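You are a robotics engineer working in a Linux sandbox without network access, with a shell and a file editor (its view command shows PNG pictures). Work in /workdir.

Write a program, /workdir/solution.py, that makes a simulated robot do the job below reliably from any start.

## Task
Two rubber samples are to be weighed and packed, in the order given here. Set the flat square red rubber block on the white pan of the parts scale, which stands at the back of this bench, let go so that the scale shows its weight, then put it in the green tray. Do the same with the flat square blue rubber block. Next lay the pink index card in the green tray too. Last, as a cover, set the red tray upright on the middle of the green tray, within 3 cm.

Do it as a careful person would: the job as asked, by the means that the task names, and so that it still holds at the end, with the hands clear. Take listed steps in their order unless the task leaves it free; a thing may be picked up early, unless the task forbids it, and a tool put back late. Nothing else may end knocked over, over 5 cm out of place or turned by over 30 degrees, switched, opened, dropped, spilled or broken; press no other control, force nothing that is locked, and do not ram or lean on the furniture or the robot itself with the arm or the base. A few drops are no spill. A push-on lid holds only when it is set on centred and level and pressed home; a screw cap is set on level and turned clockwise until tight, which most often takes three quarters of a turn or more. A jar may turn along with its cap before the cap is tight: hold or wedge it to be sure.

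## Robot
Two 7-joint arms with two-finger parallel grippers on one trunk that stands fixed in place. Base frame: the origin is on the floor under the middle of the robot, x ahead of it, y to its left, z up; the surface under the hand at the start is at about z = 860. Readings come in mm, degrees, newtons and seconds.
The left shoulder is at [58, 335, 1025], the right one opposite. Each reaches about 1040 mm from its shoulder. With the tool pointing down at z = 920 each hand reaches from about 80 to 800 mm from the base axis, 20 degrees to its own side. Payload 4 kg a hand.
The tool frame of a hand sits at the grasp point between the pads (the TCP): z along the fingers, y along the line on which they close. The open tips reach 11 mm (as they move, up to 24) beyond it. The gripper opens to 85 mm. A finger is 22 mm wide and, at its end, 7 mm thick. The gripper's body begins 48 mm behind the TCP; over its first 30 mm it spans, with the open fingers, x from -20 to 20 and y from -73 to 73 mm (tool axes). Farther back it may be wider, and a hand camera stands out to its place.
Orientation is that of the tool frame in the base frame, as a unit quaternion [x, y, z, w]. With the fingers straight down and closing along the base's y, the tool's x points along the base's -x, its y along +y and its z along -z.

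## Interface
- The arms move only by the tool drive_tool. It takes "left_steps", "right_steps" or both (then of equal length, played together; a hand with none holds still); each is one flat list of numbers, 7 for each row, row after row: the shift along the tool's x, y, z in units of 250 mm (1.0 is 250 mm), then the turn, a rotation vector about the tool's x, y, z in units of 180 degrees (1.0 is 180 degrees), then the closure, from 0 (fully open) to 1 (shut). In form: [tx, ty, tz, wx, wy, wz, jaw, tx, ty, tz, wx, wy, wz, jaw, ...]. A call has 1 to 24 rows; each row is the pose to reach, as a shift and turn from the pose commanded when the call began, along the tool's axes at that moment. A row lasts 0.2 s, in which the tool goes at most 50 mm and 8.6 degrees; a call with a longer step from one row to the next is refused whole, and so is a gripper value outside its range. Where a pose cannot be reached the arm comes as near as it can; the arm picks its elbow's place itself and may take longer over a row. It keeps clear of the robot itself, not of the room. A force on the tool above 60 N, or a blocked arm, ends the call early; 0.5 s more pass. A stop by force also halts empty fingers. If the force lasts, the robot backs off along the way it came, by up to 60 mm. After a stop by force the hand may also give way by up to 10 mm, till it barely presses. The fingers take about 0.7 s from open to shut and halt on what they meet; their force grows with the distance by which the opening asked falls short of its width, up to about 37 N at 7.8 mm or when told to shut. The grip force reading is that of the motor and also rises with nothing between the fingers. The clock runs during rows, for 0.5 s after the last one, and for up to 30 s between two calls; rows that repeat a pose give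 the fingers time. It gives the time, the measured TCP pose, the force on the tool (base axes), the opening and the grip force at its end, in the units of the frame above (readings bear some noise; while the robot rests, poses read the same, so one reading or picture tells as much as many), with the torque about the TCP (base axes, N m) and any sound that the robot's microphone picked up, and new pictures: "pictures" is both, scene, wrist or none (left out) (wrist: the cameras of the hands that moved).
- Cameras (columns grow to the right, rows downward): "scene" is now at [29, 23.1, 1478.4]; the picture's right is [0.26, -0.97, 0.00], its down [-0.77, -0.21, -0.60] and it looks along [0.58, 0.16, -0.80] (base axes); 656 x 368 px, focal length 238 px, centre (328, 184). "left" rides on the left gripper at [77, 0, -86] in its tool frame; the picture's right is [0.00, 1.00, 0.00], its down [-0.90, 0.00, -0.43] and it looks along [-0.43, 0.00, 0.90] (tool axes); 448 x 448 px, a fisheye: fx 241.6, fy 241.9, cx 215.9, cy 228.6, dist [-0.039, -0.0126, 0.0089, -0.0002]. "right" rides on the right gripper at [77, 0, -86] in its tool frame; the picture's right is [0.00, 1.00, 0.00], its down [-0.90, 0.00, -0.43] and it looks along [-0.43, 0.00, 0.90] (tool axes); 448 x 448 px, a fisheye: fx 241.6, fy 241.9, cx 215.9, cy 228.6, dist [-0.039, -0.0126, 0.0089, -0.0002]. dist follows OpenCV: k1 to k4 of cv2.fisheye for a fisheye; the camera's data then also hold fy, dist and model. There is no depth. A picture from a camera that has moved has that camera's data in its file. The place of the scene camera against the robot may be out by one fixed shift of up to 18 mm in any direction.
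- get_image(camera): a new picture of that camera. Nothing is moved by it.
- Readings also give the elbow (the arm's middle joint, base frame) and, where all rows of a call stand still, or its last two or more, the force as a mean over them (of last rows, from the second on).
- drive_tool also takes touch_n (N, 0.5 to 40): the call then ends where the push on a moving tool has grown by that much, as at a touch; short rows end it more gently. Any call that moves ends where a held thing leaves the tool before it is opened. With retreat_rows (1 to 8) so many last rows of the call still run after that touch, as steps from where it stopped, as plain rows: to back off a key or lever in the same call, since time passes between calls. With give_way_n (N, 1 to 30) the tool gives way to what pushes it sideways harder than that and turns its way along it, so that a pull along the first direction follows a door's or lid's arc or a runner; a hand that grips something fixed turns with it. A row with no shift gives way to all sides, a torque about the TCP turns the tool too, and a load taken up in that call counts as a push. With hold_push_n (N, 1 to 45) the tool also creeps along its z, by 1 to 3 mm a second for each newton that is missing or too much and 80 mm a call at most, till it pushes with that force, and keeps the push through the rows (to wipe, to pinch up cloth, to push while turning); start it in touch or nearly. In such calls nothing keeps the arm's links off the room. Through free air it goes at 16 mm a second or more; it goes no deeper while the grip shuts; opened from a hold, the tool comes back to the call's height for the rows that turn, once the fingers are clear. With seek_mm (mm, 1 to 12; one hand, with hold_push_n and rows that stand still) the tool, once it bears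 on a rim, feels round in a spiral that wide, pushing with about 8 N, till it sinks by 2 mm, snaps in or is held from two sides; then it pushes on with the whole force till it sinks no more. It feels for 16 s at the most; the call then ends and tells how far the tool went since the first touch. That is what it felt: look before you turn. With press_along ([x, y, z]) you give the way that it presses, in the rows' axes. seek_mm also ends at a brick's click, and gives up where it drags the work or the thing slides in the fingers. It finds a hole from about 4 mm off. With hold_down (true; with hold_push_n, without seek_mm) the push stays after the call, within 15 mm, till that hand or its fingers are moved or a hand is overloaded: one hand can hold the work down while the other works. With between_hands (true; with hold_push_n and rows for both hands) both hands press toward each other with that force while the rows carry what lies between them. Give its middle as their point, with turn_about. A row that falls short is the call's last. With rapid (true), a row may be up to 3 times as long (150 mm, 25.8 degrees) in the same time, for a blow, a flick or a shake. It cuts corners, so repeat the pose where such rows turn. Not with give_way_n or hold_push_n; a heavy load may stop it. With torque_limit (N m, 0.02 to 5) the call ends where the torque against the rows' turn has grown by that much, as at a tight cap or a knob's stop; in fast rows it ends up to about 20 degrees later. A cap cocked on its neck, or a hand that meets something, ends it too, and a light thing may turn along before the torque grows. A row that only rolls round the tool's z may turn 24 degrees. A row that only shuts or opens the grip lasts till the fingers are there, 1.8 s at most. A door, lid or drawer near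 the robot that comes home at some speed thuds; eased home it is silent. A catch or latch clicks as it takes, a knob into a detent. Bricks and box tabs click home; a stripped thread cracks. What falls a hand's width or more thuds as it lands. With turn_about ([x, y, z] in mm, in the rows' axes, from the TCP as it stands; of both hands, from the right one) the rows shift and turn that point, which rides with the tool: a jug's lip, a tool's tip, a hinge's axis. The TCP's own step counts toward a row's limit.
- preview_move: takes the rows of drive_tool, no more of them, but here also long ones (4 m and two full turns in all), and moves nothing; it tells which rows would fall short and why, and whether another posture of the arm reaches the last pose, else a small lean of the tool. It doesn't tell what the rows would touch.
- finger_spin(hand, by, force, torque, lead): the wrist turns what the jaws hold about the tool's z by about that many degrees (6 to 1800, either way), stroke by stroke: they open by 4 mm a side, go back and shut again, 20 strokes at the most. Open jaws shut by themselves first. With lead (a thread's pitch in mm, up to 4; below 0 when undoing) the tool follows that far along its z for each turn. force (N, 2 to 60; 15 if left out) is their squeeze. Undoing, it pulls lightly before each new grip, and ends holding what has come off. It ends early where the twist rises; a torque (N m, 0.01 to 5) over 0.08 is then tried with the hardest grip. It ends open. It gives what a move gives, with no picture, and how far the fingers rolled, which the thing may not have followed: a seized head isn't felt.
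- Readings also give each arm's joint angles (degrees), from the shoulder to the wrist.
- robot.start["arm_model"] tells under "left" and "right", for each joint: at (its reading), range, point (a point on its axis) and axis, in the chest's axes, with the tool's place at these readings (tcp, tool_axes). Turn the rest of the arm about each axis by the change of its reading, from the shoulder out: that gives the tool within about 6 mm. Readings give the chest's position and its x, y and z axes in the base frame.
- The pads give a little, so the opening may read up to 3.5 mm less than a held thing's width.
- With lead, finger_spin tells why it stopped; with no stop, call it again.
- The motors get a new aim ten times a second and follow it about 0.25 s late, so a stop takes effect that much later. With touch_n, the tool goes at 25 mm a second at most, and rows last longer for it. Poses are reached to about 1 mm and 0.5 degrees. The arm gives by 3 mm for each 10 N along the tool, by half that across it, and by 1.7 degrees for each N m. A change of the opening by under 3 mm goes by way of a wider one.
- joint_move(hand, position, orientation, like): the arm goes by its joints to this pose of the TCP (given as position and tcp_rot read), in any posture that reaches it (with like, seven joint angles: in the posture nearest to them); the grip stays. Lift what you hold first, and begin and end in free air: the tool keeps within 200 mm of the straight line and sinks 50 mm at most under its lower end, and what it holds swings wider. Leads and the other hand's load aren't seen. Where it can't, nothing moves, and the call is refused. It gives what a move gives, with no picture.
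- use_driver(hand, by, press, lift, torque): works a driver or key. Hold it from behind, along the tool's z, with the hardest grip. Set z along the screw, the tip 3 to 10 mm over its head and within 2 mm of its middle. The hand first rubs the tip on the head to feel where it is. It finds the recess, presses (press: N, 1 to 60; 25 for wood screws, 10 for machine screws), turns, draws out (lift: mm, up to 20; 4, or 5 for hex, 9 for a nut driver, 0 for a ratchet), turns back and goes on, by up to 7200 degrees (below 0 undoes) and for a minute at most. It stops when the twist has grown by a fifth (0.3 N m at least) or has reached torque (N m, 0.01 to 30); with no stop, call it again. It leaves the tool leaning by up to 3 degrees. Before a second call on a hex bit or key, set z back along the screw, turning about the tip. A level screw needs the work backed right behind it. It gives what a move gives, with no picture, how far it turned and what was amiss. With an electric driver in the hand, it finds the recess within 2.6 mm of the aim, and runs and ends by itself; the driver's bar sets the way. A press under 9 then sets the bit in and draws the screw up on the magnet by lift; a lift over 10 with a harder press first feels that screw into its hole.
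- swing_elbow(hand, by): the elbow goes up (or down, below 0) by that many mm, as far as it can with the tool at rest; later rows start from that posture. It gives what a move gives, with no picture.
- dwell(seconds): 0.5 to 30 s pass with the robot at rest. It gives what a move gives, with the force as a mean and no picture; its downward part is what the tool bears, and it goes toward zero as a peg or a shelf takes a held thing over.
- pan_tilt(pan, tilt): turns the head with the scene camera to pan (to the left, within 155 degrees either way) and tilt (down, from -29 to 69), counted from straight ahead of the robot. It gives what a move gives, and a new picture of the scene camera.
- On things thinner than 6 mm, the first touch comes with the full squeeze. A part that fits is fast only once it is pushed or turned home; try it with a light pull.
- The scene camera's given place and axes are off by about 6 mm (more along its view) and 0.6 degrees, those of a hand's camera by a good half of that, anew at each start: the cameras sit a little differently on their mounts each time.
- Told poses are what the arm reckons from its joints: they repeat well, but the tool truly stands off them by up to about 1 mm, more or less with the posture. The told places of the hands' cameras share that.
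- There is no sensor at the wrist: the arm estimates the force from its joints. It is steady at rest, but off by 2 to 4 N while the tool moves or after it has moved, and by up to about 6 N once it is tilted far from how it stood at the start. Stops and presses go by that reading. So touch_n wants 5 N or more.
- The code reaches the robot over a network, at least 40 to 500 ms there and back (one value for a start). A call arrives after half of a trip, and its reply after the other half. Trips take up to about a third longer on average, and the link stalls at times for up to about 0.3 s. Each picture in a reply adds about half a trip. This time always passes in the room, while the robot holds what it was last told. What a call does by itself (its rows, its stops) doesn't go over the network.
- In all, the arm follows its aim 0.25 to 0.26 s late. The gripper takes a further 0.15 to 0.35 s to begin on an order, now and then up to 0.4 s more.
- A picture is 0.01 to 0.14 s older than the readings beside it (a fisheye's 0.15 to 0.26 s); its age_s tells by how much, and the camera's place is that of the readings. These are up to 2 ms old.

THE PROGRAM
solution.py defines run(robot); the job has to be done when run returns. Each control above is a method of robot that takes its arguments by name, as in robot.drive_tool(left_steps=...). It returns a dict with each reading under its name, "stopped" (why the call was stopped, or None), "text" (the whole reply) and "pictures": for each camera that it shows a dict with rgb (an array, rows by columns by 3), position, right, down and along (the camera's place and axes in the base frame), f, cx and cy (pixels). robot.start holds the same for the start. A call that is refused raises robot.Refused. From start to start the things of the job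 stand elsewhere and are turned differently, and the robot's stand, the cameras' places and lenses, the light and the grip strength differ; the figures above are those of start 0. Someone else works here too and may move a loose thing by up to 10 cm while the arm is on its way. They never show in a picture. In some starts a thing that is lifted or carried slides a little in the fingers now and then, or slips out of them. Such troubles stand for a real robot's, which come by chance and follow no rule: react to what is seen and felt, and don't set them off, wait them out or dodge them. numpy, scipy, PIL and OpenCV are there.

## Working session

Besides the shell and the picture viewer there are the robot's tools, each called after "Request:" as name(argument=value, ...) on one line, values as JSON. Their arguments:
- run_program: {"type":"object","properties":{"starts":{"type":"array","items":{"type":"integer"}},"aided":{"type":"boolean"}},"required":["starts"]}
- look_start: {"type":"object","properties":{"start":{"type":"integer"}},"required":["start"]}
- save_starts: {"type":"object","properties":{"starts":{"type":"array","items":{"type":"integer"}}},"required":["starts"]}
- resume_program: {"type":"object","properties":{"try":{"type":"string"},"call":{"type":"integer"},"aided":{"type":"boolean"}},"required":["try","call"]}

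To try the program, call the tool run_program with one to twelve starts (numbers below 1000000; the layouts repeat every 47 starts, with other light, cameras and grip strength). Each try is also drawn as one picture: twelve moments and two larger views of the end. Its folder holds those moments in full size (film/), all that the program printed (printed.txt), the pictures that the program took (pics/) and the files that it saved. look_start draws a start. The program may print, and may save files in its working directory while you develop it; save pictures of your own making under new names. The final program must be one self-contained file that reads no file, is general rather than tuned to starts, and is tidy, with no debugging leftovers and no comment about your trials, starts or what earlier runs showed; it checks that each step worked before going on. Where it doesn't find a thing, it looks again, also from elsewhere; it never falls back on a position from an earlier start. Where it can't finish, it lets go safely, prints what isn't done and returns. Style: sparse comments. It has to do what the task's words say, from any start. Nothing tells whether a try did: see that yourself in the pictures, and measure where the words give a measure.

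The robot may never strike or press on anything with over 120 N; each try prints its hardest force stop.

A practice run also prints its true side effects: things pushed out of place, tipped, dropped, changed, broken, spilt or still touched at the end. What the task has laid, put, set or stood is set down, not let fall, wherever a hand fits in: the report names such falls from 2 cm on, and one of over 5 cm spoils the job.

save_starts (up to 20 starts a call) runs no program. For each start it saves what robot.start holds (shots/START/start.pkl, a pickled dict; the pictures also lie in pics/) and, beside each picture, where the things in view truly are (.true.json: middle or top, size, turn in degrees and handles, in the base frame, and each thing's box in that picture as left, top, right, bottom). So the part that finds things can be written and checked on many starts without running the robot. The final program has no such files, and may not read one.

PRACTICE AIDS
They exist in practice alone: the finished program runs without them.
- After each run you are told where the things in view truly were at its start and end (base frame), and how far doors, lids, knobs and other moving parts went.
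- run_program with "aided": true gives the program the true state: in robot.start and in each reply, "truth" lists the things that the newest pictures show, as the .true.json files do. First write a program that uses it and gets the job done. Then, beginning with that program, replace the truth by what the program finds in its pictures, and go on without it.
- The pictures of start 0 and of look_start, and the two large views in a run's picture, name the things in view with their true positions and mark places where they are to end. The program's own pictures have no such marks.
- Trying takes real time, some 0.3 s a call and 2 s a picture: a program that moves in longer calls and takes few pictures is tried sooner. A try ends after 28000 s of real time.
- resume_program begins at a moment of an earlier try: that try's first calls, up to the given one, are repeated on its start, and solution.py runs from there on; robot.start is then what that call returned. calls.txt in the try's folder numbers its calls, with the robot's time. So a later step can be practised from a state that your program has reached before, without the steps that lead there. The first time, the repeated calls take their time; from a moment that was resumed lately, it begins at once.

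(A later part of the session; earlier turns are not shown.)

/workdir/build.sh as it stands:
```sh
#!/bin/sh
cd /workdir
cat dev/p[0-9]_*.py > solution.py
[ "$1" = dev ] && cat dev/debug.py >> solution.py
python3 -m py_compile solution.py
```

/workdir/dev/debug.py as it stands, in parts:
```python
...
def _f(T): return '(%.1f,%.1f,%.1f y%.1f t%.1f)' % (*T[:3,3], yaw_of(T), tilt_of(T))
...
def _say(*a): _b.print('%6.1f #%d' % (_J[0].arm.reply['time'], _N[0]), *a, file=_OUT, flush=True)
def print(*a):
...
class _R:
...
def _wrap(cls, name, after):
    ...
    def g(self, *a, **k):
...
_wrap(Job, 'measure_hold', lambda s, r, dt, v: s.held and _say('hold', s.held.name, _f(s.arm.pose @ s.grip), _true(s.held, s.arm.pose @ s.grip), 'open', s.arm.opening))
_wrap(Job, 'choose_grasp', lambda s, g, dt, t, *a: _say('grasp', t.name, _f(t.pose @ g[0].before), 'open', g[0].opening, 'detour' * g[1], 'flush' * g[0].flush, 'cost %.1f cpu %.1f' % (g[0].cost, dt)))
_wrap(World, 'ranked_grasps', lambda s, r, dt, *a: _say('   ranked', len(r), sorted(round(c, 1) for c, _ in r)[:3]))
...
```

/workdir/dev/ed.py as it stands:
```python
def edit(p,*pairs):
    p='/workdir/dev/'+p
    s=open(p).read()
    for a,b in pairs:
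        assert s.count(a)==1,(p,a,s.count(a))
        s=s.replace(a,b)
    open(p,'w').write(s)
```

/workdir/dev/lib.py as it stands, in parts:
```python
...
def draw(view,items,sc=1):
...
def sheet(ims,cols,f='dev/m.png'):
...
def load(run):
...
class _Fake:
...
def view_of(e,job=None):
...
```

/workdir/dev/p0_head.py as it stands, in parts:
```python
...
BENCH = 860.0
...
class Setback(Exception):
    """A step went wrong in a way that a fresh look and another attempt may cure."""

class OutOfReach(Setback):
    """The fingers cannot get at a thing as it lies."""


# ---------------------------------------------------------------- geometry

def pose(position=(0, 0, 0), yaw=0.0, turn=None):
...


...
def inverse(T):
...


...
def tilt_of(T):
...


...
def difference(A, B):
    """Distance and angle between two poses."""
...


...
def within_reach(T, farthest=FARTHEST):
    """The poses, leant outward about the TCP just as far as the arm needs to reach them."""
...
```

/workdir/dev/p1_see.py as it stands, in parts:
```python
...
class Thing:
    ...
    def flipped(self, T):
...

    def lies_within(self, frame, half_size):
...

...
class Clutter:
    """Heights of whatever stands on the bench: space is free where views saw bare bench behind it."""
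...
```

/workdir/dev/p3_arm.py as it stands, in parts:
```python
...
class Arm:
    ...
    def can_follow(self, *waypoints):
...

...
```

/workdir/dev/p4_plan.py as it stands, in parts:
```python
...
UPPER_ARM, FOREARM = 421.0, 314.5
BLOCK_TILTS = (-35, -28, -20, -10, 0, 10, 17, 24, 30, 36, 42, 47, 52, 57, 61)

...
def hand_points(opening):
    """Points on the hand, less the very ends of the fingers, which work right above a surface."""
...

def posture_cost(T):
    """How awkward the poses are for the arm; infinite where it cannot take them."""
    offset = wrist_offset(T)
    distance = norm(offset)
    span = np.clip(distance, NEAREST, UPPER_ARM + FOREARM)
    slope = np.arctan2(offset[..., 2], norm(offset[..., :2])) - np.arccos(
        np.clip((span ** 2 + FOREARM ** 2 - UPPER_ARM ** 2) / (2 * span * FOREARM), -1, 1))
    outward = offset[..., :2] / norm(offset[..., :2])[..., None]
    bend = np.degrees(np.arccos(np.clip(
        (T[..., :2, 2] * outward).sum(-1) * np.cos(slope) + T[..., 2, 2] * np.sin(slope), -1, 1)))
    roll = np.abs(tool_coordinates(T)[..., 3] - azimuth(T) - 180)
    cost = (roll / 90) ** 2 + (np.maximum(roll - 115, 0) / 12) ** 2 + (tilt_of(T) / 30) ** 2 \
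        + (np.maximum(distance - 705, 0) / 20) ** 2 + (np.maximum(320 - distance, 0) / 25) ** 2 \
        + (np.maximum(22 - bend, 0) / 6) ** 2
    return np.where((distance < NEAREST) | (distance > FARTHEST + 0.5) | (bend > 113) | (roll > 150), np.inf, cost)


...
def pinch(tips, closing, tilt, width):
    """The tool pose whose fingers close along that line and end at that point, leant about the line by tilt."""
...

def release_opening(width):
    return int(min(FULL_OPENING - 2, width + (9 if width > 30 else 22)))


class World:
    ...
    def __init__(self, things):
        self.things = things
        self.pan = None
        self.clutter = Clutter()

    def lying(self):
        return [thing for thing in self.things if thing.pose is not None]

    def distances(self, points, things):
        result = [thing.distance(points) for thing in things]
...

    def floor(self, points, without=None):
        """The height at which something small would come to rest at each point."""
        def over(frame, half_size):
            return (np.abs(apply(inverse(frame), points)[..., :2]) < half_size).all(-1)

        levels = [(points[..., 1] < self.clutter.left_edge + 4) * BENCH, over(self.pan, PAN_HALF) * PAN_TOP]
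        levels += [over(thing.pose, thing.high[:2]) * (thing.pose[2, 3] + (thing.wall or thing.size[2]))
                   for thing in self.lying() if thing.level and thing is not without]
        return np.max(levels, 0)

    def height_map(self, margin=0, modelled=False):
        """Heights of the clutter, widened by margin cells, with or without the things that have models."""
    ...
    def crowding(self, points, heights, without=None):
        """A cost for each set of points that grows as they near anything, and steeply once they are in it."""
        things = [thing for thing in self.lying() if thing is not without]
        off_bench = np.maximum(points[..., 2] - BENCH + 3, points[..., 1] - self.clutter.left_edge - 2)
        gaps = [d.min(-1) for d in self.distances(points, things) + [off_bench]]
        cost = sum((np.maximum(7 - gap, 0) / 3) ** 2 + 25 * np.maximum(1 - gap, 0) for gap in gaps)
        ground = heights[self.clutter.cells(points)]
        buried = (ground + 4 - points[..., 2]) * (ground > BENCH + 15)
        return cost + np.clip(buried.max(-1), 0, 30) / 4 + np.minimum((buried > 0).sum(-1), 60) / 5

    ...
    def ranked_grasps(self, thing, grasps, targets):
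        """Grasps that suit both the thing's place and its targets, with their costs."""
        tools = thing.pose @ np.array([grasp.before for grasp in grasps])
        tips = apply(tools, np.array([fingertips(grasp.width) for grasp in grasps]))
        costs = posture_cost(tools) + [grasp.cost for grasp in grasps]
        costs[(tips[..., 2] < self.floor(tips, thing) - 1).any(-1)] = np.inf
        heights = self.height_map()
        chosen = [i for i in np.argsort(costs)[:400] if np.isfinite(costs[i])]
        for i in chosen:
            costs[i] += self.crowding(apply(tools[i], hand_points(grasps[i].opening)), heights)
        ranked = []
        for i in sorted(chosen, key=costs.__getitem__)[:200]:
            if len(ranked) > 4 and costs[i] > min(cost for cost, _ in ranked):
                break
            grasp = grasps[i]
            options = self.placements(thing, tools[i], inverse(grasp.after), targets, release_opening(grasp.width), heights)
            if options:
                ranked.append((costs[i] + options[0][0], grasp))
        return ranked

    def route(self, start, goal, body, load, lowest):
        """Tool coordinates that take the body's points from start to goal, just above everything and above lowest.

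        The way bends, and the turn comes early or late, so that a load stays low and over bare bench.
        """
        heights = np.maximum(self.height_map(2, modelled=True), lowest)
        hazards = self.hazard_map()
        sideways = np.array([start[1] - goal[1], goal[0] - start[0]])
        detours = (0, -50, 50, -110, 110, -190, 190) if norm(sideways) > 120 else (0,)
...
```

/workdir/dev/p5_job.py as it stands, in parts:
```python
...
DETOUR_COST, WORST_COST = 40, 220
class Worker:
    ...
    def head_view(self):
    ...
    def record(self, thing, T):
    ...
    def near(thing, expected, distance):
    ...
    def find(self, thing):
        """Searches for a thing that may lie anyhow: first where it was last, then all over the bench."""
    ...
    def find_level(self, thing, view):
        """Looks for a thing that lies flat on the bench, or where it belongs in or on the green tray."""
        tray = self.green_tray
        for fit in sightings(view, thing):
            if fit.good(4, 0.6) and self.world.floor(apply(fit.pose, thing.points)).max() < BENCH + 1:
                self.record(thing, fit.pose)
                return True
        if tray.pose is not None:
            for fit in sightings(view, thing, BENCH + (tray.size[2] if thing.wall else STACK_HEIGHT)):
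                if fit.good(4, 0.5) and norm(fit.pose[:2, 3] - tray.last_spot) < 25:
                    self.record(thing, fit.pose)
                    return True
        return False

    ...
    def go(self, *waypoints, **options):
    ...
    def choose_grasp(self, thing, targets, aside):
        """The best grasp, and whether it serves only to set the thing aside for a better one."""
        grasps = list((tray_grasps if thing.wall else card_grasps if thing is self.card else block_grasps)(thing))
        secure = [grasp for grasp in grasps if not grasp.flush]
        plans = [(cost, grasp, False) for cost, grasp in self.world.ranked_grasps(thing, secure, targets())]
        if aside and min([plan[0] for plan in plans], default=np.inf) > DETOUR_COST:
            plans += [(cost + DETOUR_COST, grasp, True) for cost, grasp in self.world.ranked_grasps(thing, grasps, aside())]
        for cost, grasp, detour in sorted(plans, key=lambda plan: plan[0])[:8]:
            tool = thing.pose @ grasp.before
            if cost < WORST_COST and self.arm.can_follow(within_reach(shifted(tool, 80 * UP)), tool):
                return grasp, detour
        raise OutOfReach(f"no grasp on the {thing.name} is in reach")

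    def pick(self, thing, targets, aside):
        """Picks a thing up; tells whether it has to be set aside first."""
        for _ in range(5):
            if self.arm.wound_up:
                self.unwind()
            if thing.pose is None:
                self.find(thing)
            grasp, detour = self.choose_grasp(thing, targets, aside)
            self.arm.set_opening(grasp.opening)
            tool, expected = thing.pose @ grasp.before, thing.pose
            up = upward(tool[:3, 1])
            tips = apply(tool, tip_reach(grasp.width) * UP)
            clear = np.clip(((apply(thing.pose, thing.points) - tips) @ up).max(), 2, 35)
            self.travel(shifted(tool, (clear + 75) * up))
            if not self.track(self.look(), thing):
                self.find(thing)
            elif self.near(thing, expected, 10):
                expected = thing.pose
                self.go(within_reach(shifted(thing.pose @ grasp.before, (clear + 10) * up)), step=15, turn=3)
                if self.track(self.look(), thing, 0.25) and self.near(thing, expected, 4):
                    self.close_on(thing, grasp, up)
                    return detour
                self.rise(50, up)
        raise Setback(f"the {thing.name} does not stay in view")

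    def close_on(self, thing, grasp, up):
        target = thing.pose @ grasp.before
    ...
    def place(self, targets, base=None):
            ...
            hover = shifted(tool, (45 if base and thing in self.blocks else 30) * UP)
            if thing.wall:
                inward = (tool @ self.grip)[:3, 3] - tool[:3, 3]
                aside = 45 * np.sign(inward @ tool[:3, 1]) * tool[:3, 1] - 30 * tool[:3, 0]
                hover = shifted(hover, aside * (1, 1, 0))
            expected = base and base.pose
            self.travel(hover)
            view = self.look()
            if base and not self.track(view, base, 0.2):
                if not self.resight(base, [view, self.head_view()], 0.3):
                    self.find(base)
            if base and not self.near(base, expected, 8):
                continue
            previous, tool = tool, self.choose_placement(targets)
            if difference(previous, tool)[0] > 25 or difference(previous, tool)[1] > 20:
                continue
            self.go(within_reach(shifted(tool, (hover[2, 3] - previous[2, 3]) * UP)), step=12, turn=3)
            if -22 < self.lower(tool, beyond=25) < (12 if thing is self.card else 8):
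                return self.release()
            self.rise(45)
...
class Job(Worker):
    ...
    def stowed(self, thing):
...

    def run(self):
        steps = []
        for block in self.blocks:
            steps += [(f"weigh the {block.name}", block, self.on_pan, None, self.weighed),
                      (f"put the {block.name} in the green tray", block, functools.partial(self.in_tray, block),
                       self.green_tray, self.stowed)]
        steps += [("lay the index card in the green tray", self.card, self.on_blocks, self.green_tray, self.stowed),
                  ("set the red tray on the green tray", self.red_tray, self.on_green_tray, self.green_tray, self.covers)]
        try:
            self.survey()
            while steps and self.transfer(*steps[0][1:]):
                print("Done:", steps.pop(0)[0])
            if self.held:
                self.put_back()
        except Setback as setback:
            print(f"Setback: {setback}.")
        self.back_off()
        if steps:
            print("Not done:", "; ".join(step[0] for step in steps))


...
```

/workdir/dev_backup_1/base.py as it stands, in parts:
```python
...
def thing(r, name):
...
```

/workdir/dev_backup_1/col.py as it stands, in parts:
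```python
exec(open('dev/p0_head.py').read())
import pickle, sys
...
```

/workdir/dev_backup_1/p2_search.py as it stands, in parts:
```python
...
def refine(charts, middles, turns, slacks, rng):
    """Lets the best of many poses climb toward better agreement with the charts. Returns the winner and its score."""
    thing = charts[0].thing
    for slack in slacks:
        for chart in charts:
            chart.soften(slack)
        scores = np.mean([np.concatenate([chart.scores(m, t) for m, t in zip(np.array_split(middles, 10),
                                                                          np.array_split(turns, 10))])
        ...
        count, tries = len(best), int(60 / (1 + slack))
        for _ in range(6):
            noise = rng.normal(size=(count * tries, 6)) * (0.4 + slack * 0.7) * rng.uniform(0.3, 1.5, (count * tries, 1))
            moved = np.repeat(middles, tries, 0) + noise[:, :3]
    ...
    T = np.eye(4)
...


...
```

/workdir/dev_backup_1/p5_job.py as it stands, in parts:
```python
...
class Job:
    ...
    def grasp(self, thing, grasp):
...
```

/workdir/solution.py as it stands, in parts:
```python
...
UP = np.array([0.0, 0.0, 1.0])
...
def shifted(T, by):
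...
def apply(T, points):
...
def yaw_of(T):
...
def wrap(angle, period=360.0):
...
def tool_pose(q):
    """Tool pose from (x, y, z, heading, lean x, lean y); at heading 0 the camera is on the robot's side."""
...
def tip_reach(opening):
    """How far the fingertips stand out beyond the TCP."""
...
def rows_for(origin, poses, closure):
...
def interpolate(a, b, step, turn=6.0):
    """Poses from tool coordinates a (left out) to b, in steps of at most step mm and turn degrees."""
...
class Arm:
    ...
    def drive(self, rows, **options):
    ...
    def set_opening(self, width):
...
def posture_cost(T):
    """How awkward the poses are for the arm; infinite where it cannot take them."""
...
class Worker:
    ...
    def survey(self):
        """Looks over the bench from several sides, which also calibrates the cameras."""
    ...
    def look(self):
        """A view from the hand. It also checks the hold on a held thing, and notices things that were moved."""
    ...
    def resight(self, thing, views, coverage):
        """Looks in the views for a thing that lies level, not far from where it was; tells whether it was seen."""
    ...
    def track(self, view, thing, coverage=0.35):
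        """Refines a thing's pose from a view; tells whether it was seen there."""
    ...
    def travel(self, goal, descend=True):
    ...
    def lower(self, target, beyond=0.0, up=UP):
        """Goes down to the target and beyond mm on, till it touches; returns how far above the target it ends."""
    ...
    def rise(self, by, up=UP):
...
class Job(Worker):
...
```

```bash
cd /workdir && cat > dev/exp_drag.py <<'EOF'

def run(robot):
    _J[0] = j = Job(_R(robot))
    j.survey()
    def drag(thing, opening, by, turn, push, heading_off=0):
        j.arm.set_opening(opening)
        top = apply(thing.pose, thing.size * UP)
        yaw = yaw_of(thing.pose) + 90
        q = np.array([*top[:2], top[2] + tip_reach(opening), yaw, 0, 0.]); T = tool_pose(q)
        if posture_cost(tool_pose(q + [0,0,0,180,0,0])) < posture_cost(T): T = tool_pose(q + [0,0,0,180,0,0])
        j.travel(shifted(T, 60 * UP)); j.track(j.look(), thing); before = thing.pose
        j.lower(T, 7)
        a = j.arm.coordinates; b = a + [*by, 0, turn, 0, 0]
        poses = interpolate(a, b, 8, 3)
        st = j.arm.drive(rows_for(j.arm.pose, poses[:24], j.arm.closure), hold_push_n=push)
        _say('*** dragged', st, (j.arm.coordinates - a).round(1), j.arm.reply['left_contact_force'], j.arm.opening)
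        j.rise(70); j.arm.set_opening(85)
        v = j.look(); j.resight(thing, [v], 0.4); j.track(v, thing)
        _say('*** moved', thing.name, (thing.pose - before)[:3, 3].round(1), 'turn %.1f' % wrap(yaw_of(thing.pose) - yaw_of(before), thing.period), 'asked', by, turn, 'open', opening, 'push', push)
    drag(j.card, 50, (0, -60), 0, 6)
    drag(j.card, 70, (-30, 40), 45, 6)
    drag(j.card, 0, (40, 0), 0, 6)
    drag(j.card, 70, (0, -30), -40, 10)
    drag(j.card, 70, (0, 30), -20, 3)
    drag(j.blue_block, 10, (40, 0), 0, 5)
    drag(j.blue_block, 10, (0, 30), 0, 10)
EOF
./build.sh dev && cat dev/exp_drag.py >> solution.py
```

```text
(no output)
```

Request:
run_program(starts=[985], aided=true)

```text
start 985: the program ran to its end; ended at 182 s after 84 calls; force stops 0; side effects: none; picture: runs/023_start985/film.png
truly, at the start (base frame, mm): rubber sample middle [906.0, 48.0, 868.0], turned 69.0 degrees; parts scale pan top [535.0, -305.0, 898.0], turned 180.0 degrees; green parts tray middle [665.0, 38.0, 877.0], turned 159.0 degrees; rubber sample middle [328.0, 146.0, 868.0], turned 172.0 degrees; index card middle [497.0, 217.0, 861.0], turned 150.0 degrees; red parts tray middle [429.0, -69.0, 877.0], turned -98.0 degrees; parts scale power switch middle [408.0, -238.0, 927.0], turned to 44.0 degrees (shut 0.0, open 44.0); parts scale tare button middle [355.0, -239.0, 917.0], slid to -0.0 (shut 0.0, open 3.0); parts scale hold button middle [302.0, -239.0, 917.0], slid to -0.0 (shut 0.0, open 3.0); rubber stamp middle [290.0, 50.0, 899.0], turned 180.0 degrees; nose cone middle [290.0, -138.0, 897.0], turned 177.0 degrees; parts scale load cell middle [535.0, -305.0, 895.0], slid to 0.0 (shut -1.0, open 4.0); parts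 scale cord middle [345.0, -464.0, 874.0]; parts scale plug middle [335.0, -546.0, 960.0], turned 180.0 degrees
truly, at the end (base frame, mm): rubber sample middle [906.0, 48.0, 868.0], turned 69.0 degrees; parts scale pan top [535.0, -305.0, 898.0], turned 180.0 degrees; green parts tray middle [665.0, 38.0, 877.0], turned 159.0 degrees; rubber sample middle [353.0, 170.0, 868.0], turned 173.0 degrees; index card middle [506.0, 198.0, 861.0], turned 141.0 degrees; red parts tray middle [429.0, -69.0, 877.0], turned -98.0 degrees; rubber stamp middle [290.0, 50.0, 899.0], turned 180.0 degrees; parts scale plug middle [335.0, -546.0, 960.0], turned 180.0 degrees; nose cone middle [290.0, -138.0, 897.0], turned 177.0 degrees; parts scale cord middle [345.0, -464.0, 874.0]; parts scale tare button middle [355.0, -239.0, 917.0], slid to -0.0 (shut 0.0, open 3.0); parts scale power switch middle [408.0, -238.0, 927.0], turned to 44.0 degrees (shut 0.0, open 44.0); parts scale hold button middle [302.0, -239.0, 917.0], slid to -0.0 (shut 0.0, open 3.0)
truly, parts that move: parts scale power switch turns from 0 (shut) to 44 (open) degrees: 44 at the start, 44 to 44 on the way, 44 at the end; parts scale tare button slides from 0 (shut) to 3 (open) mm: -0 at the start, -0 to -0 on the way, -0 at the end; parts scale hold button slides from 0 (shut) to 3 (open) mm: -0 at the start, -0 to -0 on the way, -0 at the end; parts scale load cell slides from -1 (shut) to 4 (open) mm: 0 at the start, 0 to 0 on the way, 0 at the end; servo tester pulse dial turns from 0 (shut) to 100 (open) degrees: 0 at the start, 0 to 0 on the way, 0 at the end; servo tester power switch turns from 0 (shut) to 44 (open) degrees: -0 at the start, -0 to -0 on the way, -0 at the end; preparation bench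 spare motor drawer slides from 0 (shut) to 328 (open) mm: 0 at the start, 0 to 0 on the way, 0 at the end; preparation bench coax adapter drawer slides from 0 (shut) to 328 (open) mm: 0 at the start, 0 to 0 on the way, 0 at the end
```

```bash
cd /workdir && ./build.sh && grep -E "\*\*\*|lower" runs/023_start985/dev.txt | cut -c1-190
```

```text
  50.1 #22 lower ends -0.1 [0.9, 0.5, 0.7] [31.8, 30.9, 25.4, 99.9, -15.7, 52.7, -60.5]
  52.8 #23 *** dragged None [  0.8 -59.6  -0.1  -0.4   0.1  -0.2] [0.2, 3.6, 6.9] 49.5
  57.9 #26 *** moved index card [ -0.2 -53.2   0. ] turn 1.5 asked (0, -60) 0 open 50 push 6
  68.4 #31 lower ends 0.1 [0.2, 0.7, 1.5] [36.9, 32.7, 24.3, 97.5, -16.3, 52.9, -67.7]
  72.0 #32 *** dragged None [-28.7  39.3  -0.8  45.    0.2  -0.1] [2.2, -1.5, 3.9] 71.6
  76.5 #35 *** moved index card [-21.   36.9   0. ] turn 34.4 asked (-30, 40) 45 open 70 push 6
  96.1 #42 lower ends -0.5 [1.2, 1.3, 2.0] [14.0, 27.7, -4.7, 102.3, 2.9, 49.9, 64.0]
  97.7 #43 *** dragged None [40.1 -1.2 -0.2  0.   0.   0. ] [-3.8, 0.3, 6.9] 0.0
 102.8 #46 *** moved index card [27.7 -0.2  0. ] turn 0.1 asked (40, 0) 0 open 0 push 6
 113.0 #51 lower ends -0.0 [1.0, 1.0, 0.5] [12.6, 31.3, -5.4, 97.7, 3.7, 51.2, 64.4]
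 116.4 #52 *** dragged None [  1.7 -29.9  -0.6 -39.9   0.1  -0. ] [-1.1, 2.2, 9.4] 71.3
 119.9 #55 *** moved index card [  3.8 -23.7   0. ] turn -30.8 asked (0, -30) -40 open 70 push 10
 138.9 #62 lower ends -0.1 [0.3, 0.7, 1.1] [37.4, 34.0, 28.5, 96.3, -19.1, 54.6, -67.0]
 140.9 #63 *** dragged None [ -0.1  30.   -0.3 -19.8   0.   -0.1] [1.7, -1.4, 4.3] 71.0
 145.4 #66 *** moved index card [-1.  22.5  0. ] turn -13.7 asked (0, 30) -20 open 70 push 3
 158.1 #71 lower ends -0.6 [-0.3, 1.0, 0.8] [41.6, 14.4, 8.9, 120.8, -3.3, 45.2, -22.7]
 159.7 #72 *** dragged None [39.7 -0.4  0.  -0.1  0.2  0.2] [-1.7, 0.2, 5.6] 9.6
 164.6 #75 *** moved blue block [24.7 -0.3  0. ] turn -0.2 asked (40, 0) 0 open 10 push 5
 175.3 #80 lower ends -0.9 [0.7, 0.3, 0.8] [38.3, 16.7, 8.1, 117.2, -3.6, 46.4, -20.0]
 176.8 #81 *** dragged None [ 1.  27.7 -0.2  0.   0.3 -0.3] [1.0, -5.3, 9.2] 10.6
 181.7 #84 *** moved blue block [ 0.9 25.   0. ] turn 0.7 asked (0, 30) 0 open 10 push 10
```

```bash
cd /workdir && cp -r dev /tmp/dev_backup_022 && cat > /tmp/e.py <<'EOF'
exec(open('dev/ed.py').read())
edit('p0_head.py',
('''

class OutOfReach(Setback):
    """The fingers cannot get at a thing as it lies."""
''','''

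class OutOfReach(Setback):
    """The fingers cannot get at a thing as it lies."""
'''))
edit('p4_plan.py',
('''def posture_cost(T):''','''def swept_points(grasp):
    """Points through which the fingertips pass as they close."""
    ys = np.linspace(grasp.width / 2 + 1, grasp.opening / 2, 5)
    return np.array(list(itertools.product((-11, 0, 11), [*ys, *-ys], [tip_reach(grasp.opening) - 2])))


def posture_cost(T):'''),
('''def release_opening(width):''','''def presses(thing, opening):
    """Tool poses with both fingertips on the thing's upper face, and their costs: a leaning thing is pressed at its foot."""
    top = thing.pose if thing.pose[2, 2] > 0 else thing.flipped(thing.pose)
    for axis, sign, u, v in itertools.product((0, 1), (1, -1), (-1, 0, 1), (-1, 0, 1)):
        margin = np.roll((opening / 2 + 10, 14), axis)
        tips = apply(top, np.array([*(thing.high[:2] - margin) * (u, v), thing.size[2]]))
        yield pinch(tips, sign * top[:3, axis], 0, opening), tips[2] - top[2, 3] + 40 * abs(top[2, axis]) + abs(u) + abs(v)


def release_opening(width):'''),
('''        self.clutter = Clutter()

    def lying(self):
        return [thing for thing in self.things if thing.pose is not None]
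''','''        self.clutter = Clutter()
        self.failed_grasps = []

    def lying(self, *without):
        return [thing for thing in self.things if thing.pose is not None and thing not in without]
'''),
('''    def floor(self, points, without=None):''','''    def gap(self, points, without):
        return np.min(self.distances(points, self.lying(without)))

    def floor(self, points, *without):'''),
('''                   for thing in self.lying() if thing.level and thing is not without]''','''                   for thing in self.lying(*without) if thing.level]'''),
('''        things = [thing for thing in self.lying() if thing is not without]
''',''),
('''self.distances(points, things) + [off_bench]]''','''self.distances(points, self.lying(without)) + [off_bench]]'''),
('''            costs[i] += self.crowding(apply(tools[i], hand_points(grasps[i].opening)), heights)
''','''            costs[i] += self.crowding(apply(tools[i], hand_points(grasps[i].opening)), heights) \\
                + 1000 * (self.gap(apply(tools[i], swept_points(grasps[i])), thing) < 0.5) \\
                + sum(15 for T in self.failed_grasps if max(difference(T, tools[i])) < 15)
'''),
('''    def route(self, start,''','''    def roomier_place(self, thing, ignored):
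        """The motion along its support that gives a thing clearly more room and meets nothing on the way, or None."""
        points = apply(thing.pose, thing.points)
        middle, foot = points.mean(0), points[points[:, 2] < points[:, 2].min() + 3].mean(0)
        level, span = self.floor(foot, thing, *ignored), np.arange(-200, 201, 2.0)
        cells = np.stack(np.meshgrid(middle[0] + span, middle[1] + span, [level + 8], indexing="ij"), -1)[:, :, 0]
        free = (np.abs(self.floor(cells, thing, *ignored) - level) < 2) & (self.distances(cells, [])[0] > 0) \\
            & (self.height_map()[self.clutter.cells(cells)] < BENCH + 15) & (cells[..., 0] > 200)
        room = 2 * (ndimage.distance_transform_edt(free) - ndimage.distance_transform_edt(~free))
        moves = np.array(list(itertools.product(range(-96, 97, 6), range(-96, 97, 6), range(-20, 21, 10))))
        shift, turn, share = moves @ (1, 1j, 0), moves[:, 2], np.linspace(0, 1, 7)[:, None, None]
        spots = (points - middle) @ (1, 1j, 0) * np.exp(1j * share * np.radians(turn)[:, None]) + share * shift[:, None]
        gaps = np.minimum(room[tuple(np.round([spots.real / 2, spots.imag / 2]).astype(int) + 100)].min(-1), 32)
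        best = np.argmax(gaps[-1] - abs(shift) / 8 - abs(turn) / 8 - 1000 * (gaps.min(0) < np.minimum(gaps[0] - 2, 6)))
        if gaps[-1, best] < gaps[0, best] + 6:
            return None
        lead = 1 + SLIDE_LAG / max(abs(shift[best]), SLIDE_LAG)
        return pose(middle + lead * moves[best] * (1, 1, 0), turn[best] * 1.25) @ pose(-middle)

    def ranked_slides(self, thing, motion, opening):
        """Pairs of tool poses, at the start and the end of the motion; the best comes first."""
        starts, costs = map(np.array, zip(*presses(thing, opening)))
        ends, heights = within_reach([starts, motion @ starts]), self.height_map()
        costs += (posture_cost(ends) + self.crowding(apply(ends, hand_points(opening)), heights, thing)).sum(0)
        return [ends[:, i] for i in np.argsort(costs) if costs[i] < 60]

    def route(self, start,'''),
('''BLOCK_TILTS =''','''SLIDE_LAG = 7.0  # by which a dragged thing falls behind the fingertips
BLOCK_TILTS ='''))
edit('p5_job.py',
('''        for cost, grasp, detour in sorted(plans, key=lambda plan: plan[0])[:8]:
            tool = thing.pose @ grasp.before
            if cost < WORST_COST and self.arm.can_follow(within_reach(shifted(tool, 80 * UP)), tool):
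                return grasp, detour
        raise OutOfReach(f"no grasp on the {thing.name} is in reach")
''','''        for cost, grasp, detour in sorted(plans, key=lambda plan: plan[0])[:8]:
            tool = thing.pose @ grasp.before
            if cost < WORST_COST and self.arm.can_follow(within_reach(shifted(tool, 80 * UP)), tool):
                return grasp, detour
        return None, False

    def make_room(self, thing):
        """Drags a thing with the fingertips to where it has more room; tells whether there was a way to."""
        if thing.wall or tilt_of(thing.pose) > 40 or thing is self.card and self.in_green_tray(thing):
            return False
        opening = int(thing.size[1] - 34)
        motion = self.world.roomier_place(thing, self.blocks if thing is self.card else ())
        for start, end in [] if motion is None else self.world.ranked_slides(thing, motion, opening)[:4]:
            hover, expected = within_reach(shifted(start, 70 * UP)), thing.pose
            if not self.arm.can_follow(hover, start, end):
                continue
            self.arm.set_opening(opening)
            self.travel(hover)
            if self.track(self.look(), thing) and self.near(thing, expected, 8) and self.lower(start, beyond=10) < 6:
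                self.go(shifted(end, (self.arm.pose - start)[2, 3] * UP), step=8, turn=3, hold_push_n=6)
                self.record(thing, motion @ thing.pose)
            self.rise(60)
            thing.pose = None
            return True
        return False

    def in_green_tray(self, thing):
        tray = self.green_tray
        return thing.pose[2, 2] > 0.95 and apply(thing.pose, thing.points)[:, 2].max() < BENCH + tray.size[2] \\
            and thing.lies_within(tray.pose, tray.high[:2])
'''),
('''        for _ in range(5):
            if self.arm.wound_up:''','''        for _ in range(6):
            if self.arm.wound_up:'''),
('''            self.arm.set_opening(grasp.opening)
            tool, expected = thing.pose @ grasp.before, thing.pose
''','''            cramped = not grasp or self.world.gap(apply(thing.pose @ grasp.before, hand_points(grasp.opening)), thing) < 3
            if cramped and self.make_room(thing):
                continue
            if not grasp:
                raise OutOfReach(f"no grasp on the {thing.name} is in reach")
            self.arm.set_opening(grasp.opening)
            tool, expected = thing.pose @ grasp.before, thing.pose
'''),
('''        raise Setback(f"the {thing.name} does not stay in view")''','''        raise Setback(f"the {thing.name} could not be approached")'''),
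('''            self.rise(50, up)
            thing.pose = None
''','''            self.rise(50, up)
            self.world.failed_grasps.append(target)
            thing.pose = None
'''),
('''            if base and not self.track(view, base, 0.2):
                if not self.resight(base, [view, self.head_view()], 0.3):
                    self.find(base)
''','''            if base and not self.track(view, base, 0.2) and not self.resight(base, [view, self.head_view()], 0.3):
                base.pose = None
                raise Setback(f"the {base.name} is no longer where it was")
'''),
('''        tray = self.green_tray
        if thing.pose[2, 2] < 0.98 or apply(thing.pose, thing.points)[:, 2].max() > BENCH + tray.size[2] \\
                or not thing.lies_within(tray.pose, tray.high[:2]):
            return False
        self.packed[thing] = inverse(tray.pose) @ thing.pose
        return True
''','''        if self.in_green_tray(thing):
            self.packed[thing] = inverse(self.green_tray.pose) @ thing.pose
        return thing in self.packed
'''))
s=open('dev/debug.py').read()
s=s.replace("lambda s, g, dt, t, *a: _say('grasp', t.name,","lambda s, g, dt, t, *a: _say('no grasp') if not g[0] else _say('grasp', t.name,")
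s=s.replace("def run(robot):","_wrap(Job, 'make_room', lambda s, r, dt, t: _say('*** make_room', t.name, r, 'cpu %.1f' % dt))\n_wrap(World, 'roomier_place', lambda s, r, dt, t, i: _say('roomier', _f(t.pose), r is not None and _f(r @ t.pose)))\ndef run(robot):")
open('dev/debug.py','w').write(s)
EOF
python3 /tmp/e.py && grep -n "floor(" dev/p*.py | cut -c1-160; cat dev/t16.py
```

```text
dev/p2_search.py:91:    """The pose of a thing, resting anyhow on floor(points), that best fits the charts; and its score."""
dev/p2_search.py:106:    resting = floor(middles) + np.abs(turns[:, 2]) @ thing.size / 2
dev/p4_plan.py:133:    def floor(self, points, *without):
dev/p4_plan.py:211:        costs[(tips[..., 2] < self.floor(tips, thing) - 1).any(-1)] = np.inf
dev/p4_plan.py:232:        level, span = self.floor(foot, thing, *ignored), np.arange(-200, 201, 2.0)
dev/p4_plan.py:234:        free = (np.abs(self.floor(cells, thing, *ignored) - level) < 2) & (self.distances(cells, [])[0] > 0) \
dev/p5_job.py:238:            if fit.good(4, 0.6) and self.world.floor(apply(fit.pose, thing.points)).max() < BENCH + 1:
dev/p5_job.py:252:        floor = self.world.floor(T[:3, 3])
exec(open('dev/lib.py').read())
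# offline planning on true layouts
for s in map(int,sys.argv[1:]) if sys.argv[1:] else range(47):
    P=true_poses(truth(s)); j=Job(_Fake()); w=j.world
    for t,n in zip(w.things,['redb','blueb','index card','green parts tray','red parts tray']): j.record(t,P[n]@np.eye(4)); t.pose[2,3]=BENCH
    w.pan=pose(P['parts scale pan'][:3,3]); w.clutter.bare+=1
    w.clutter.edge_votes[np.abs(Clutter.EDGE_YS[:-1]-(w.pan[1,3]+569)).argmin()]=1
    j.arm.can_follow=lambda *a:True
    out='%2d'%s; t0=time.time()
    def step(t,targets,aside):
        global out
        for _ in range(3):
            gs=list((tray_grasps if t.wall else card_grasps if t is j.card else block_grasps)(t))
            g,d=j.choose_grasp(t,targets,aside); tool=t.pose@g.before; tg=aside if d else targets
            c0=posture_cost(tool)+g.cost+w.crowding(apply(tool,hand_points(g.opening)),w.height_map())
            t.pose=None; c,T=w.placements(t,tool,inverse(g.after),tg(),release_opening(g.width),w.height_map())[0]
            Q=T@inverse(g.after); j.record(t,pose((*Q[:2,3],tg()[0][0,2,3]),yaw_of(Q)))
            out+=' %s%.0f+%.0f'%('*'*d,c0,c)
            if not d: break
        out+=' |'
    for b in j.blocks:
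        step(b,j.on_pan,lambda:j.on_bare_bench(b)); step(b,lambda:j.in_tray(b),lambda:j.on_bare_bench(b)); assert j.stowed(b)
    step(j.card,j.on_blocks,j.over_edge); assert j.stowed(j.card); step(j.red_tray,j.on_green_tray,None)
    print(out,'%.0fs'%(time.time()-t0),flush=True)
```

```bash
cd /workdir && sed -i 's/thing.pose\[2, 2\] > 0.95 and/thing.pose[2, 2] > 0.97 and/' dev/p5_job.py && cat > /tmp/e.py <<'EOF'
exec(open('dev/ed.py').read())
edit('p5_job.py',
('''    def run(self):
        steps = []
''','''    def steps(self):
        steps = []
'''),
('''        steps += [("lay the index card in the green tray", self.card, self.on_blocks, self.green_tray, self.stowed),
                  ("set the red tray on the green tray", self.red_tray, self.on_green_tray, self.green_tray, self.covers)]
        try:
''','''        return steps + [
            ("lay the index card in the green tray", self.card, self.on_blocks, self.green_tray, self.stowed),
            ("set the red tray on the green tray", self.red_tray, self.on_green_tray, self.green_tray, self.covers)]

    def run(self):
        steps = self.steps()
        try:
'''))
EOF
python3 /tmp/e.py; cat > dev/exp_resume.py <<'EOF'

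# ======== experiment: begin at a later step
_steps = Job.steps
Job.steps = lambda self: _steps(self)[_FIRST:_LASTSTEP]
_findq = Job.find
def _find2(self, thing):
    if _SURVEYING[0] and thing in self.blocks[:_FIRST // 2]: return
    return _findq(self, thing)
Job.find = _find2
_SURVEYING = [False]
_survey = Job.survey
def _survey2(self):
    self.arm.set_opening(85); self.rise(60)
    _SURVEYING[0] = True; _survey(self); _SURVEYING[0] = False
    for b in self.blocks[:_FIRST // 2]:
        if b.pose is not None:
            self.record(b, pose((*b.pose[:2, 3], 864), yaw_of(b.pose))); self.stowed(b)
    t = self.steps()[0][1]; t.pose = None
Job.survey = _survey2
EOF
cat > dev/resume.sh <<'EOF'
#!/bin/sh
./build.sh dev && echo "_FIRST, _LASTSTEP = $1, $2" >> solution.py && cat dev/exp_resume.py >> solution.py
EOF
chmod +x dev/resume.sh; dev/resume.sh 4 5; (timeout 500 python3 dev/t16.py 0 1 2 3 4 5 6 7 11 33 43 2>&1 | tail -12)
```

```text
 0 4+3 | 0+1 | 1+0 | 0+0 | *0+2 6+3 | 0+2 | 4s
 1 0+0 | 0+1 | 1+0 | 0+1 | *0+2 6+2 | 0+3 | 3s
 2 1+1 | 0+0 | 0+0 | 0+0 | *0+1 6+2 | 0+0 | 3s
 3 0+0 | 0+1 | 2+0 | 0+1 | *0+3 6+2 | 1+0 | 4s
 4 0+0 | 0+2 | 0+0 | 0+2 | *0+2 6+4 | 0+1 | 3s
 5 1+1 | 0+0 | 1+0 | 0+0 | *0+2 6+2 | 0+0 | 3s
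 6 2+2 | 0+0 | 0+2 | 0+1 | *1+1 6+2 | 0+0 | 3s
 7 1+1 | 0+1 | 0+2 | 0+1 | *1+1 6+2 | 0+0 | 3s
11 2+2 | 0+1 | 0+0 | 0+1 | *1+2 6+2 | 0+1 | 3s
33 1+0 | 0+0 | 0+2 | 0+0 | *0+1 6+3 | 0+0 | 3s
43 1+1 | 1+1 | 2+1 | 1+1 | *0+2 6+2 | 1+1 | 4s
```

Request:
resume_program(try="022_start955", call=275, aided=true)

```text
start 955: the program ran to its end; ended at 1210 s after 282 calls; force stops 0; side effects: pass tray was pushed out of place; servo was pushed out of place; picture: runs/024_start955/film.png
truly, at the start (base frame, mm): rubber sample middle [863.0, 181.0, 868.0], turned 135.0 degrees; parts scale pan top [485.0, -255.0, 898.0], turned -180.0 degrees; green parts tray middle [717.0, 75.0, 877.0], turned 69.0 degrees; rubber sample middle [373.0, 114.0, 868.0], turned 91.0 degrees; index card middle [362.0, 221.0, 861.0], turned -97.0 degrees; red parts tray middle [418.0, -42.0, 877.0], turned 24.0 degrees; parts scale power switch middle [358.0, -188.0, 927.0], turned to 44.0 degrees (shut 0.0, open 44.0); parts scale tare button middle [305.0, -189.0, 917.0], slid to -0.0 (shut 0.0, open 3.0); parts scale hold button middle [252.0, -189.0, 917.0], slid to -0.0 (shut 0.0, open 3.0); rubber stamp middle [240.0, 100.0, 899.0], turned -180.0 degrees; nose cone middle [240.0, -84.0, 897.0], turned 177.0 degrees; parts scale load cell middle [485.0, -255.0, 895.0], slid to 0.0 (shut -1.0, open 4.0); parts scale cord middle [296.0, -414.0, 874.0]; servo tester pulse dial middle [693.0, -186.0, 921.0], turned to 0.0 degrees (shut 0.0, open 100.0); parts scale plug middle [285.0, -496.0, 960.0], turned 180.0 degrees
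truly, at the end (base frame, mm): rubber sample middle [926.0, -60.0, 872.0], turned 81.0 degrees; parts scale pan top [485.0, -255.0, 898.0], turned -180.0 degrees; green parts tray middle [940.0, -30.0, 877.0], turned 65.0 degrees; rubber sample middle [951.0, -4.0, 872.0], turned 140.0 degrees; index card middle [910.0, -14.0, 890.0], turned -115.0 degrees; red parts tray middle [418.0, -42.0, 877.0], turned 24.0 degrees; hardness tester lever middle [1077.0, -200.0, 1113.0], turned to -0.0 degrees (shut 0.0, open 72.0); hardness tester ram middle [1015.0, -215.0, 1015.0], slid to 0.0 (shut 0.0, open 46.0); parts scale plug middle [285.0, -496.0, 960.0], turned 180.0 degrees; servo middle [840.0, -94.0, 878.0], turned -173.0 degrees; servo middle [985.0, -120.0, 878.0], turned -146.0 degrees; hardness tester zero button middle [972.0, -178.0, 877.0], slid to -0.0 (shut 0.0, open 3.0); servo middle [760.0, -94.0, 878.0], turned 175.0 degrees; servo tester pointer middle [855.0, -266.0, 918.0], turned to 0.0 degrees (shut -50.0, open 50.0); servo tester pulse dial middle [693.0, -186.0, 921.0], turned to 0.0 degrees (shut 0.0, open 100.0); servo tester middle [770.0, -230.0, 920.0], turned 180.0 degrees
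truly, parts that move: parts scale power switch turns from 0 (shut) to 44 (open) degrees: 44 at the start, 44 to 44 on the way, 44 at the end; parts scale tare button slides from 0 (shut) to 3 (open) mm: -0 at the start, -0 to -0 on the way, -0 at the end; parts scale hold button slides from 0 (shut) to 3 (open) mm: -0 at the start, -0 to -0 on the way, -0 at the end; parts scale load cell slides from -1 (shut) to 4 (open) mm: 0 at the start, 0 to 0.3 on the way, -0 at the end; servo tester pulse dial turns from 0 (shut) to 100 (open) degrees: 0 at the start, 0 to 0 on the way, 0 at the end; servo tester power switch turns from 0 (shut) to 44 (open) degrees: -0 at the start, -0 to -0 on the way, -0 at the end; hardness tester ram slides from 0 (shut) to 46 (open) mm: 0 at the start, 0 to 0 on the way, 0 at the end; hardness tester lever turns from 0 (shut) to 72 (open) degrees: -0 at the start, -0 to -0 on the way, -0 at the end
Setback: the index card could not be approached.
Setback: the index card could not be approached.
```

```bash
cd /workdir && ./build.sh && cut -c1-190 runs/024_start955/dev.txt | head -48; python3 - <<'EOF'
exec(open('dev/lib.py').read())
log=load('024_start955'); j=Job(_Fake()); th={t.name:t for t in j.world.things}
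print([e['n'] for e in log][:22])
ims=[draw(view_of(e),[(th[n],T) for n,T in e['poses'].items() if T is not None and n in('index card','green tray')]) for e in log[11:17]]
sheet(ims,3)
EOF
```

```text
 590.9 #27 track green tray True (716.4,75.5,860.0 y68.9 t0.0) err [-0.6  0.5  0.5] yaw -0.1 truetilt 0
 590.9 #27 examine index card [676. 106.] score 0.78 (672.5,94.7,895.7 y-111.4 t17.7)
 590.9 #27 FOUND index card (672.5,94.7,895.7 y-111.4 t17.7) up 0.95 err [-0.2  0.5  3.6] yaw -0.4 truetilt 21
 590.9 #27 survey cpu 9.4 [-0.31 -0.91 -1.1   0.46 -0.3  -0.22] [ -1.    2.5 -25.   -0.6   0.3   0.5] pan (485.0,-258.5,898.0 y-0.5 t0.0) edge 317.0
 590.9 #27    red block False
 590.9 #27    blue block False
 590.9 #27    index card (672.5,94.7,895.7 y-111.4 t17.7)
 590.9 #27    green tray (716.4,75.5,860.0 y68.9 t0.0)
 590.9 #27    red tray (417.6,-41.5,860.0 y24.2 t0.0)
 613.0 #36 track green tray True (716.2,75.4,860.0 y68.9 t0.0) err [-0.8  0.4  0.5] yaw -0.1 truetilt 0
 613.0 #36 examine index card [665.  98.] score 0.78 (672.6,94.9,895.4 y69.0 t19.7)
 613.0 #36 FOUND index card (672.6,94.9,895.4 y69.0 t19.7) up 0.94 err [-0.1  0.8  3.3] yaw -0.0 truetilt 21
 613.0 #36    ranked 0 []
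 613.0 #36    ranked 0 []
 613.0 #36 no grasp
 613.0 #36 roomier (672.6,94.9,895.4 y69.0 t19.7) (721.0,74.2,895.4 y69.0 t19.7)
 623.5 #40 track index card True (672.4,94.9,895.2 y69.6 t18.7) err [-0.3  0.8  3.1] yaw 0.6 truetilt 21
 628.3 #42    stop stopped in row 9 (left hand): the force on the tool changed by as much as was asked; the commanded pose now li [694.7, 86.3, 912.5] [0.1, -0.6, 0.0] 42.2 []
 630.8 #42 lower ends 0.5 [0.1, -0.6, 0.0] [20.8, 60.0, 1.1, 32.3, -1.7, 87.4, 0.9]
 635.2 #44 *** make_room index card True cpu 1.7
 640.1 #47 resight green tray (732.1,69.3,860.0 y68.4 t0.0) err [-0.9  0.3  0.5] yaw 0.4 truetilt 0
 654.6 #53 track green tray True (732.1,69.3,860.0 y68.4 t0.0) err [-0.9  0.3  0.5] yaw 0.4 truetilt 0
 654.6 #53 examine index card [683.  92.] score 0.78 (691.1,87.8,894.6 y-112.2 t17.8)
 654.6 #53 FOUND index card (691.1,87.8,894.6 y-112.2 t17.8) up 0.95 err [-0.6  0.7  3.6] yaw -0.2 truetilt 20
 654.6 #53    ranked 0 []
 654.6 #53    ranked 0 []
 654.6 #53 no grasp
 654.6 #53 roomier (691.1,87.8,894.6 y-112.2 t17.8) (733.4,66.7,894.6 y-112.2 t17.8)
 664.3 #57 track index card True (691.2,87.8,894.6 y-112.3 t17.9) err [-0.5  0.7  3.6] yaw -0.3 truetilt 20
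 669.2 #59    stop stopped in row 9 (left hand): the force on the tool changed by as much as was asked; the commanded pose now li [713.6, 78.5, 912.0] [-0.1, -0.5, 0.4] 41.6 []
 671.8 #59 lower ends 0.0 [-0.1, -0.5, 0.4] [20.8, 66.2, 1.1, 18.8, -1.7, 94.6, 1.8]
 675.9 #61 *** make_room index card True cpu 1.8
 680.7 #64 resight green tray (742.6,65.3,860.0 y67.9 t0.0) err [-0.4  0.3  0.5] yaw -0.1 truetilt 0
 695.4 #70 track green tray True (742.6,65.4,860.0 y67.8 t0.0) err [-0.4  0.4  0.5] yaw -0.2 truetilt 0
 695.4 #70 examine index card [696.  87.] score 0.79 (703.8,83.4,894.6 y-112.4 t17.8)
 695.4 #70 FOUND index card (703.8,83.4,894.6 y-112.4 t17.8) up 0.95 err [-0.9  0.3  3.5] yaw -0.4 truetilt 19
 695.4 #70    ranked 0 []
 695.4 #70    ranked 0 []
 695.4 #70 no grasp
 695.4 #70 roomier (703.8,83.4,894.6 y-112.4 t17.8) (746.1,62.3,894.6 y-112.4 t17.8)
 705.8 #74 track index card True (703.8,83.6,894.3 y-112.6 t17.9) err [-0.9  0.5  3.3] yaw -0.6 truetilt 19
 710.4 #76    stop stopped in row 8 (left hand): the force on the tool changed by as much as was asked; the commanded pose now li [725.8, 74.7, 911.7] [0.3, 0.8, 1.1] 42.2 []
 712.8 #76 lower ends -0.2 [0.3, 0.8, 1.1] [21.0, 66.2, 1.4, 18.9, -1.5, 92.1, 1.7]
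 716.9 #78 *** make_room index card True cpu 1.8
 721.8 #81 resight green tray (762.9,56.4,860.0 y67.3 t0.0) err [-1.1  0.4  0.5] yaw 0.3 truetilt 0
 736.3 #87 track green tray True (762.8,56.2,860.0 y67.3 t0.0) err [-1.2  0.2  0.5] yaw 0.3 truetilt 0
 736.3 #87 examine index card [718.  78.] score 0.79 (724.7,74.3,894.0 y-112.6 t15.0)
 736.3 #87 FOUND index card (724.7,74.3,894.0 y-112.6 t15.0) up 0.97 err [-1.1  0.3  2.9] yaw 0.4 truetilt 19
[9, 12, 14, 16, 18, 21, 23, 25, 27, 30, 32, 34, 36, 40, 47, 49, 51, 53, 57, 64, 66, 68]
```

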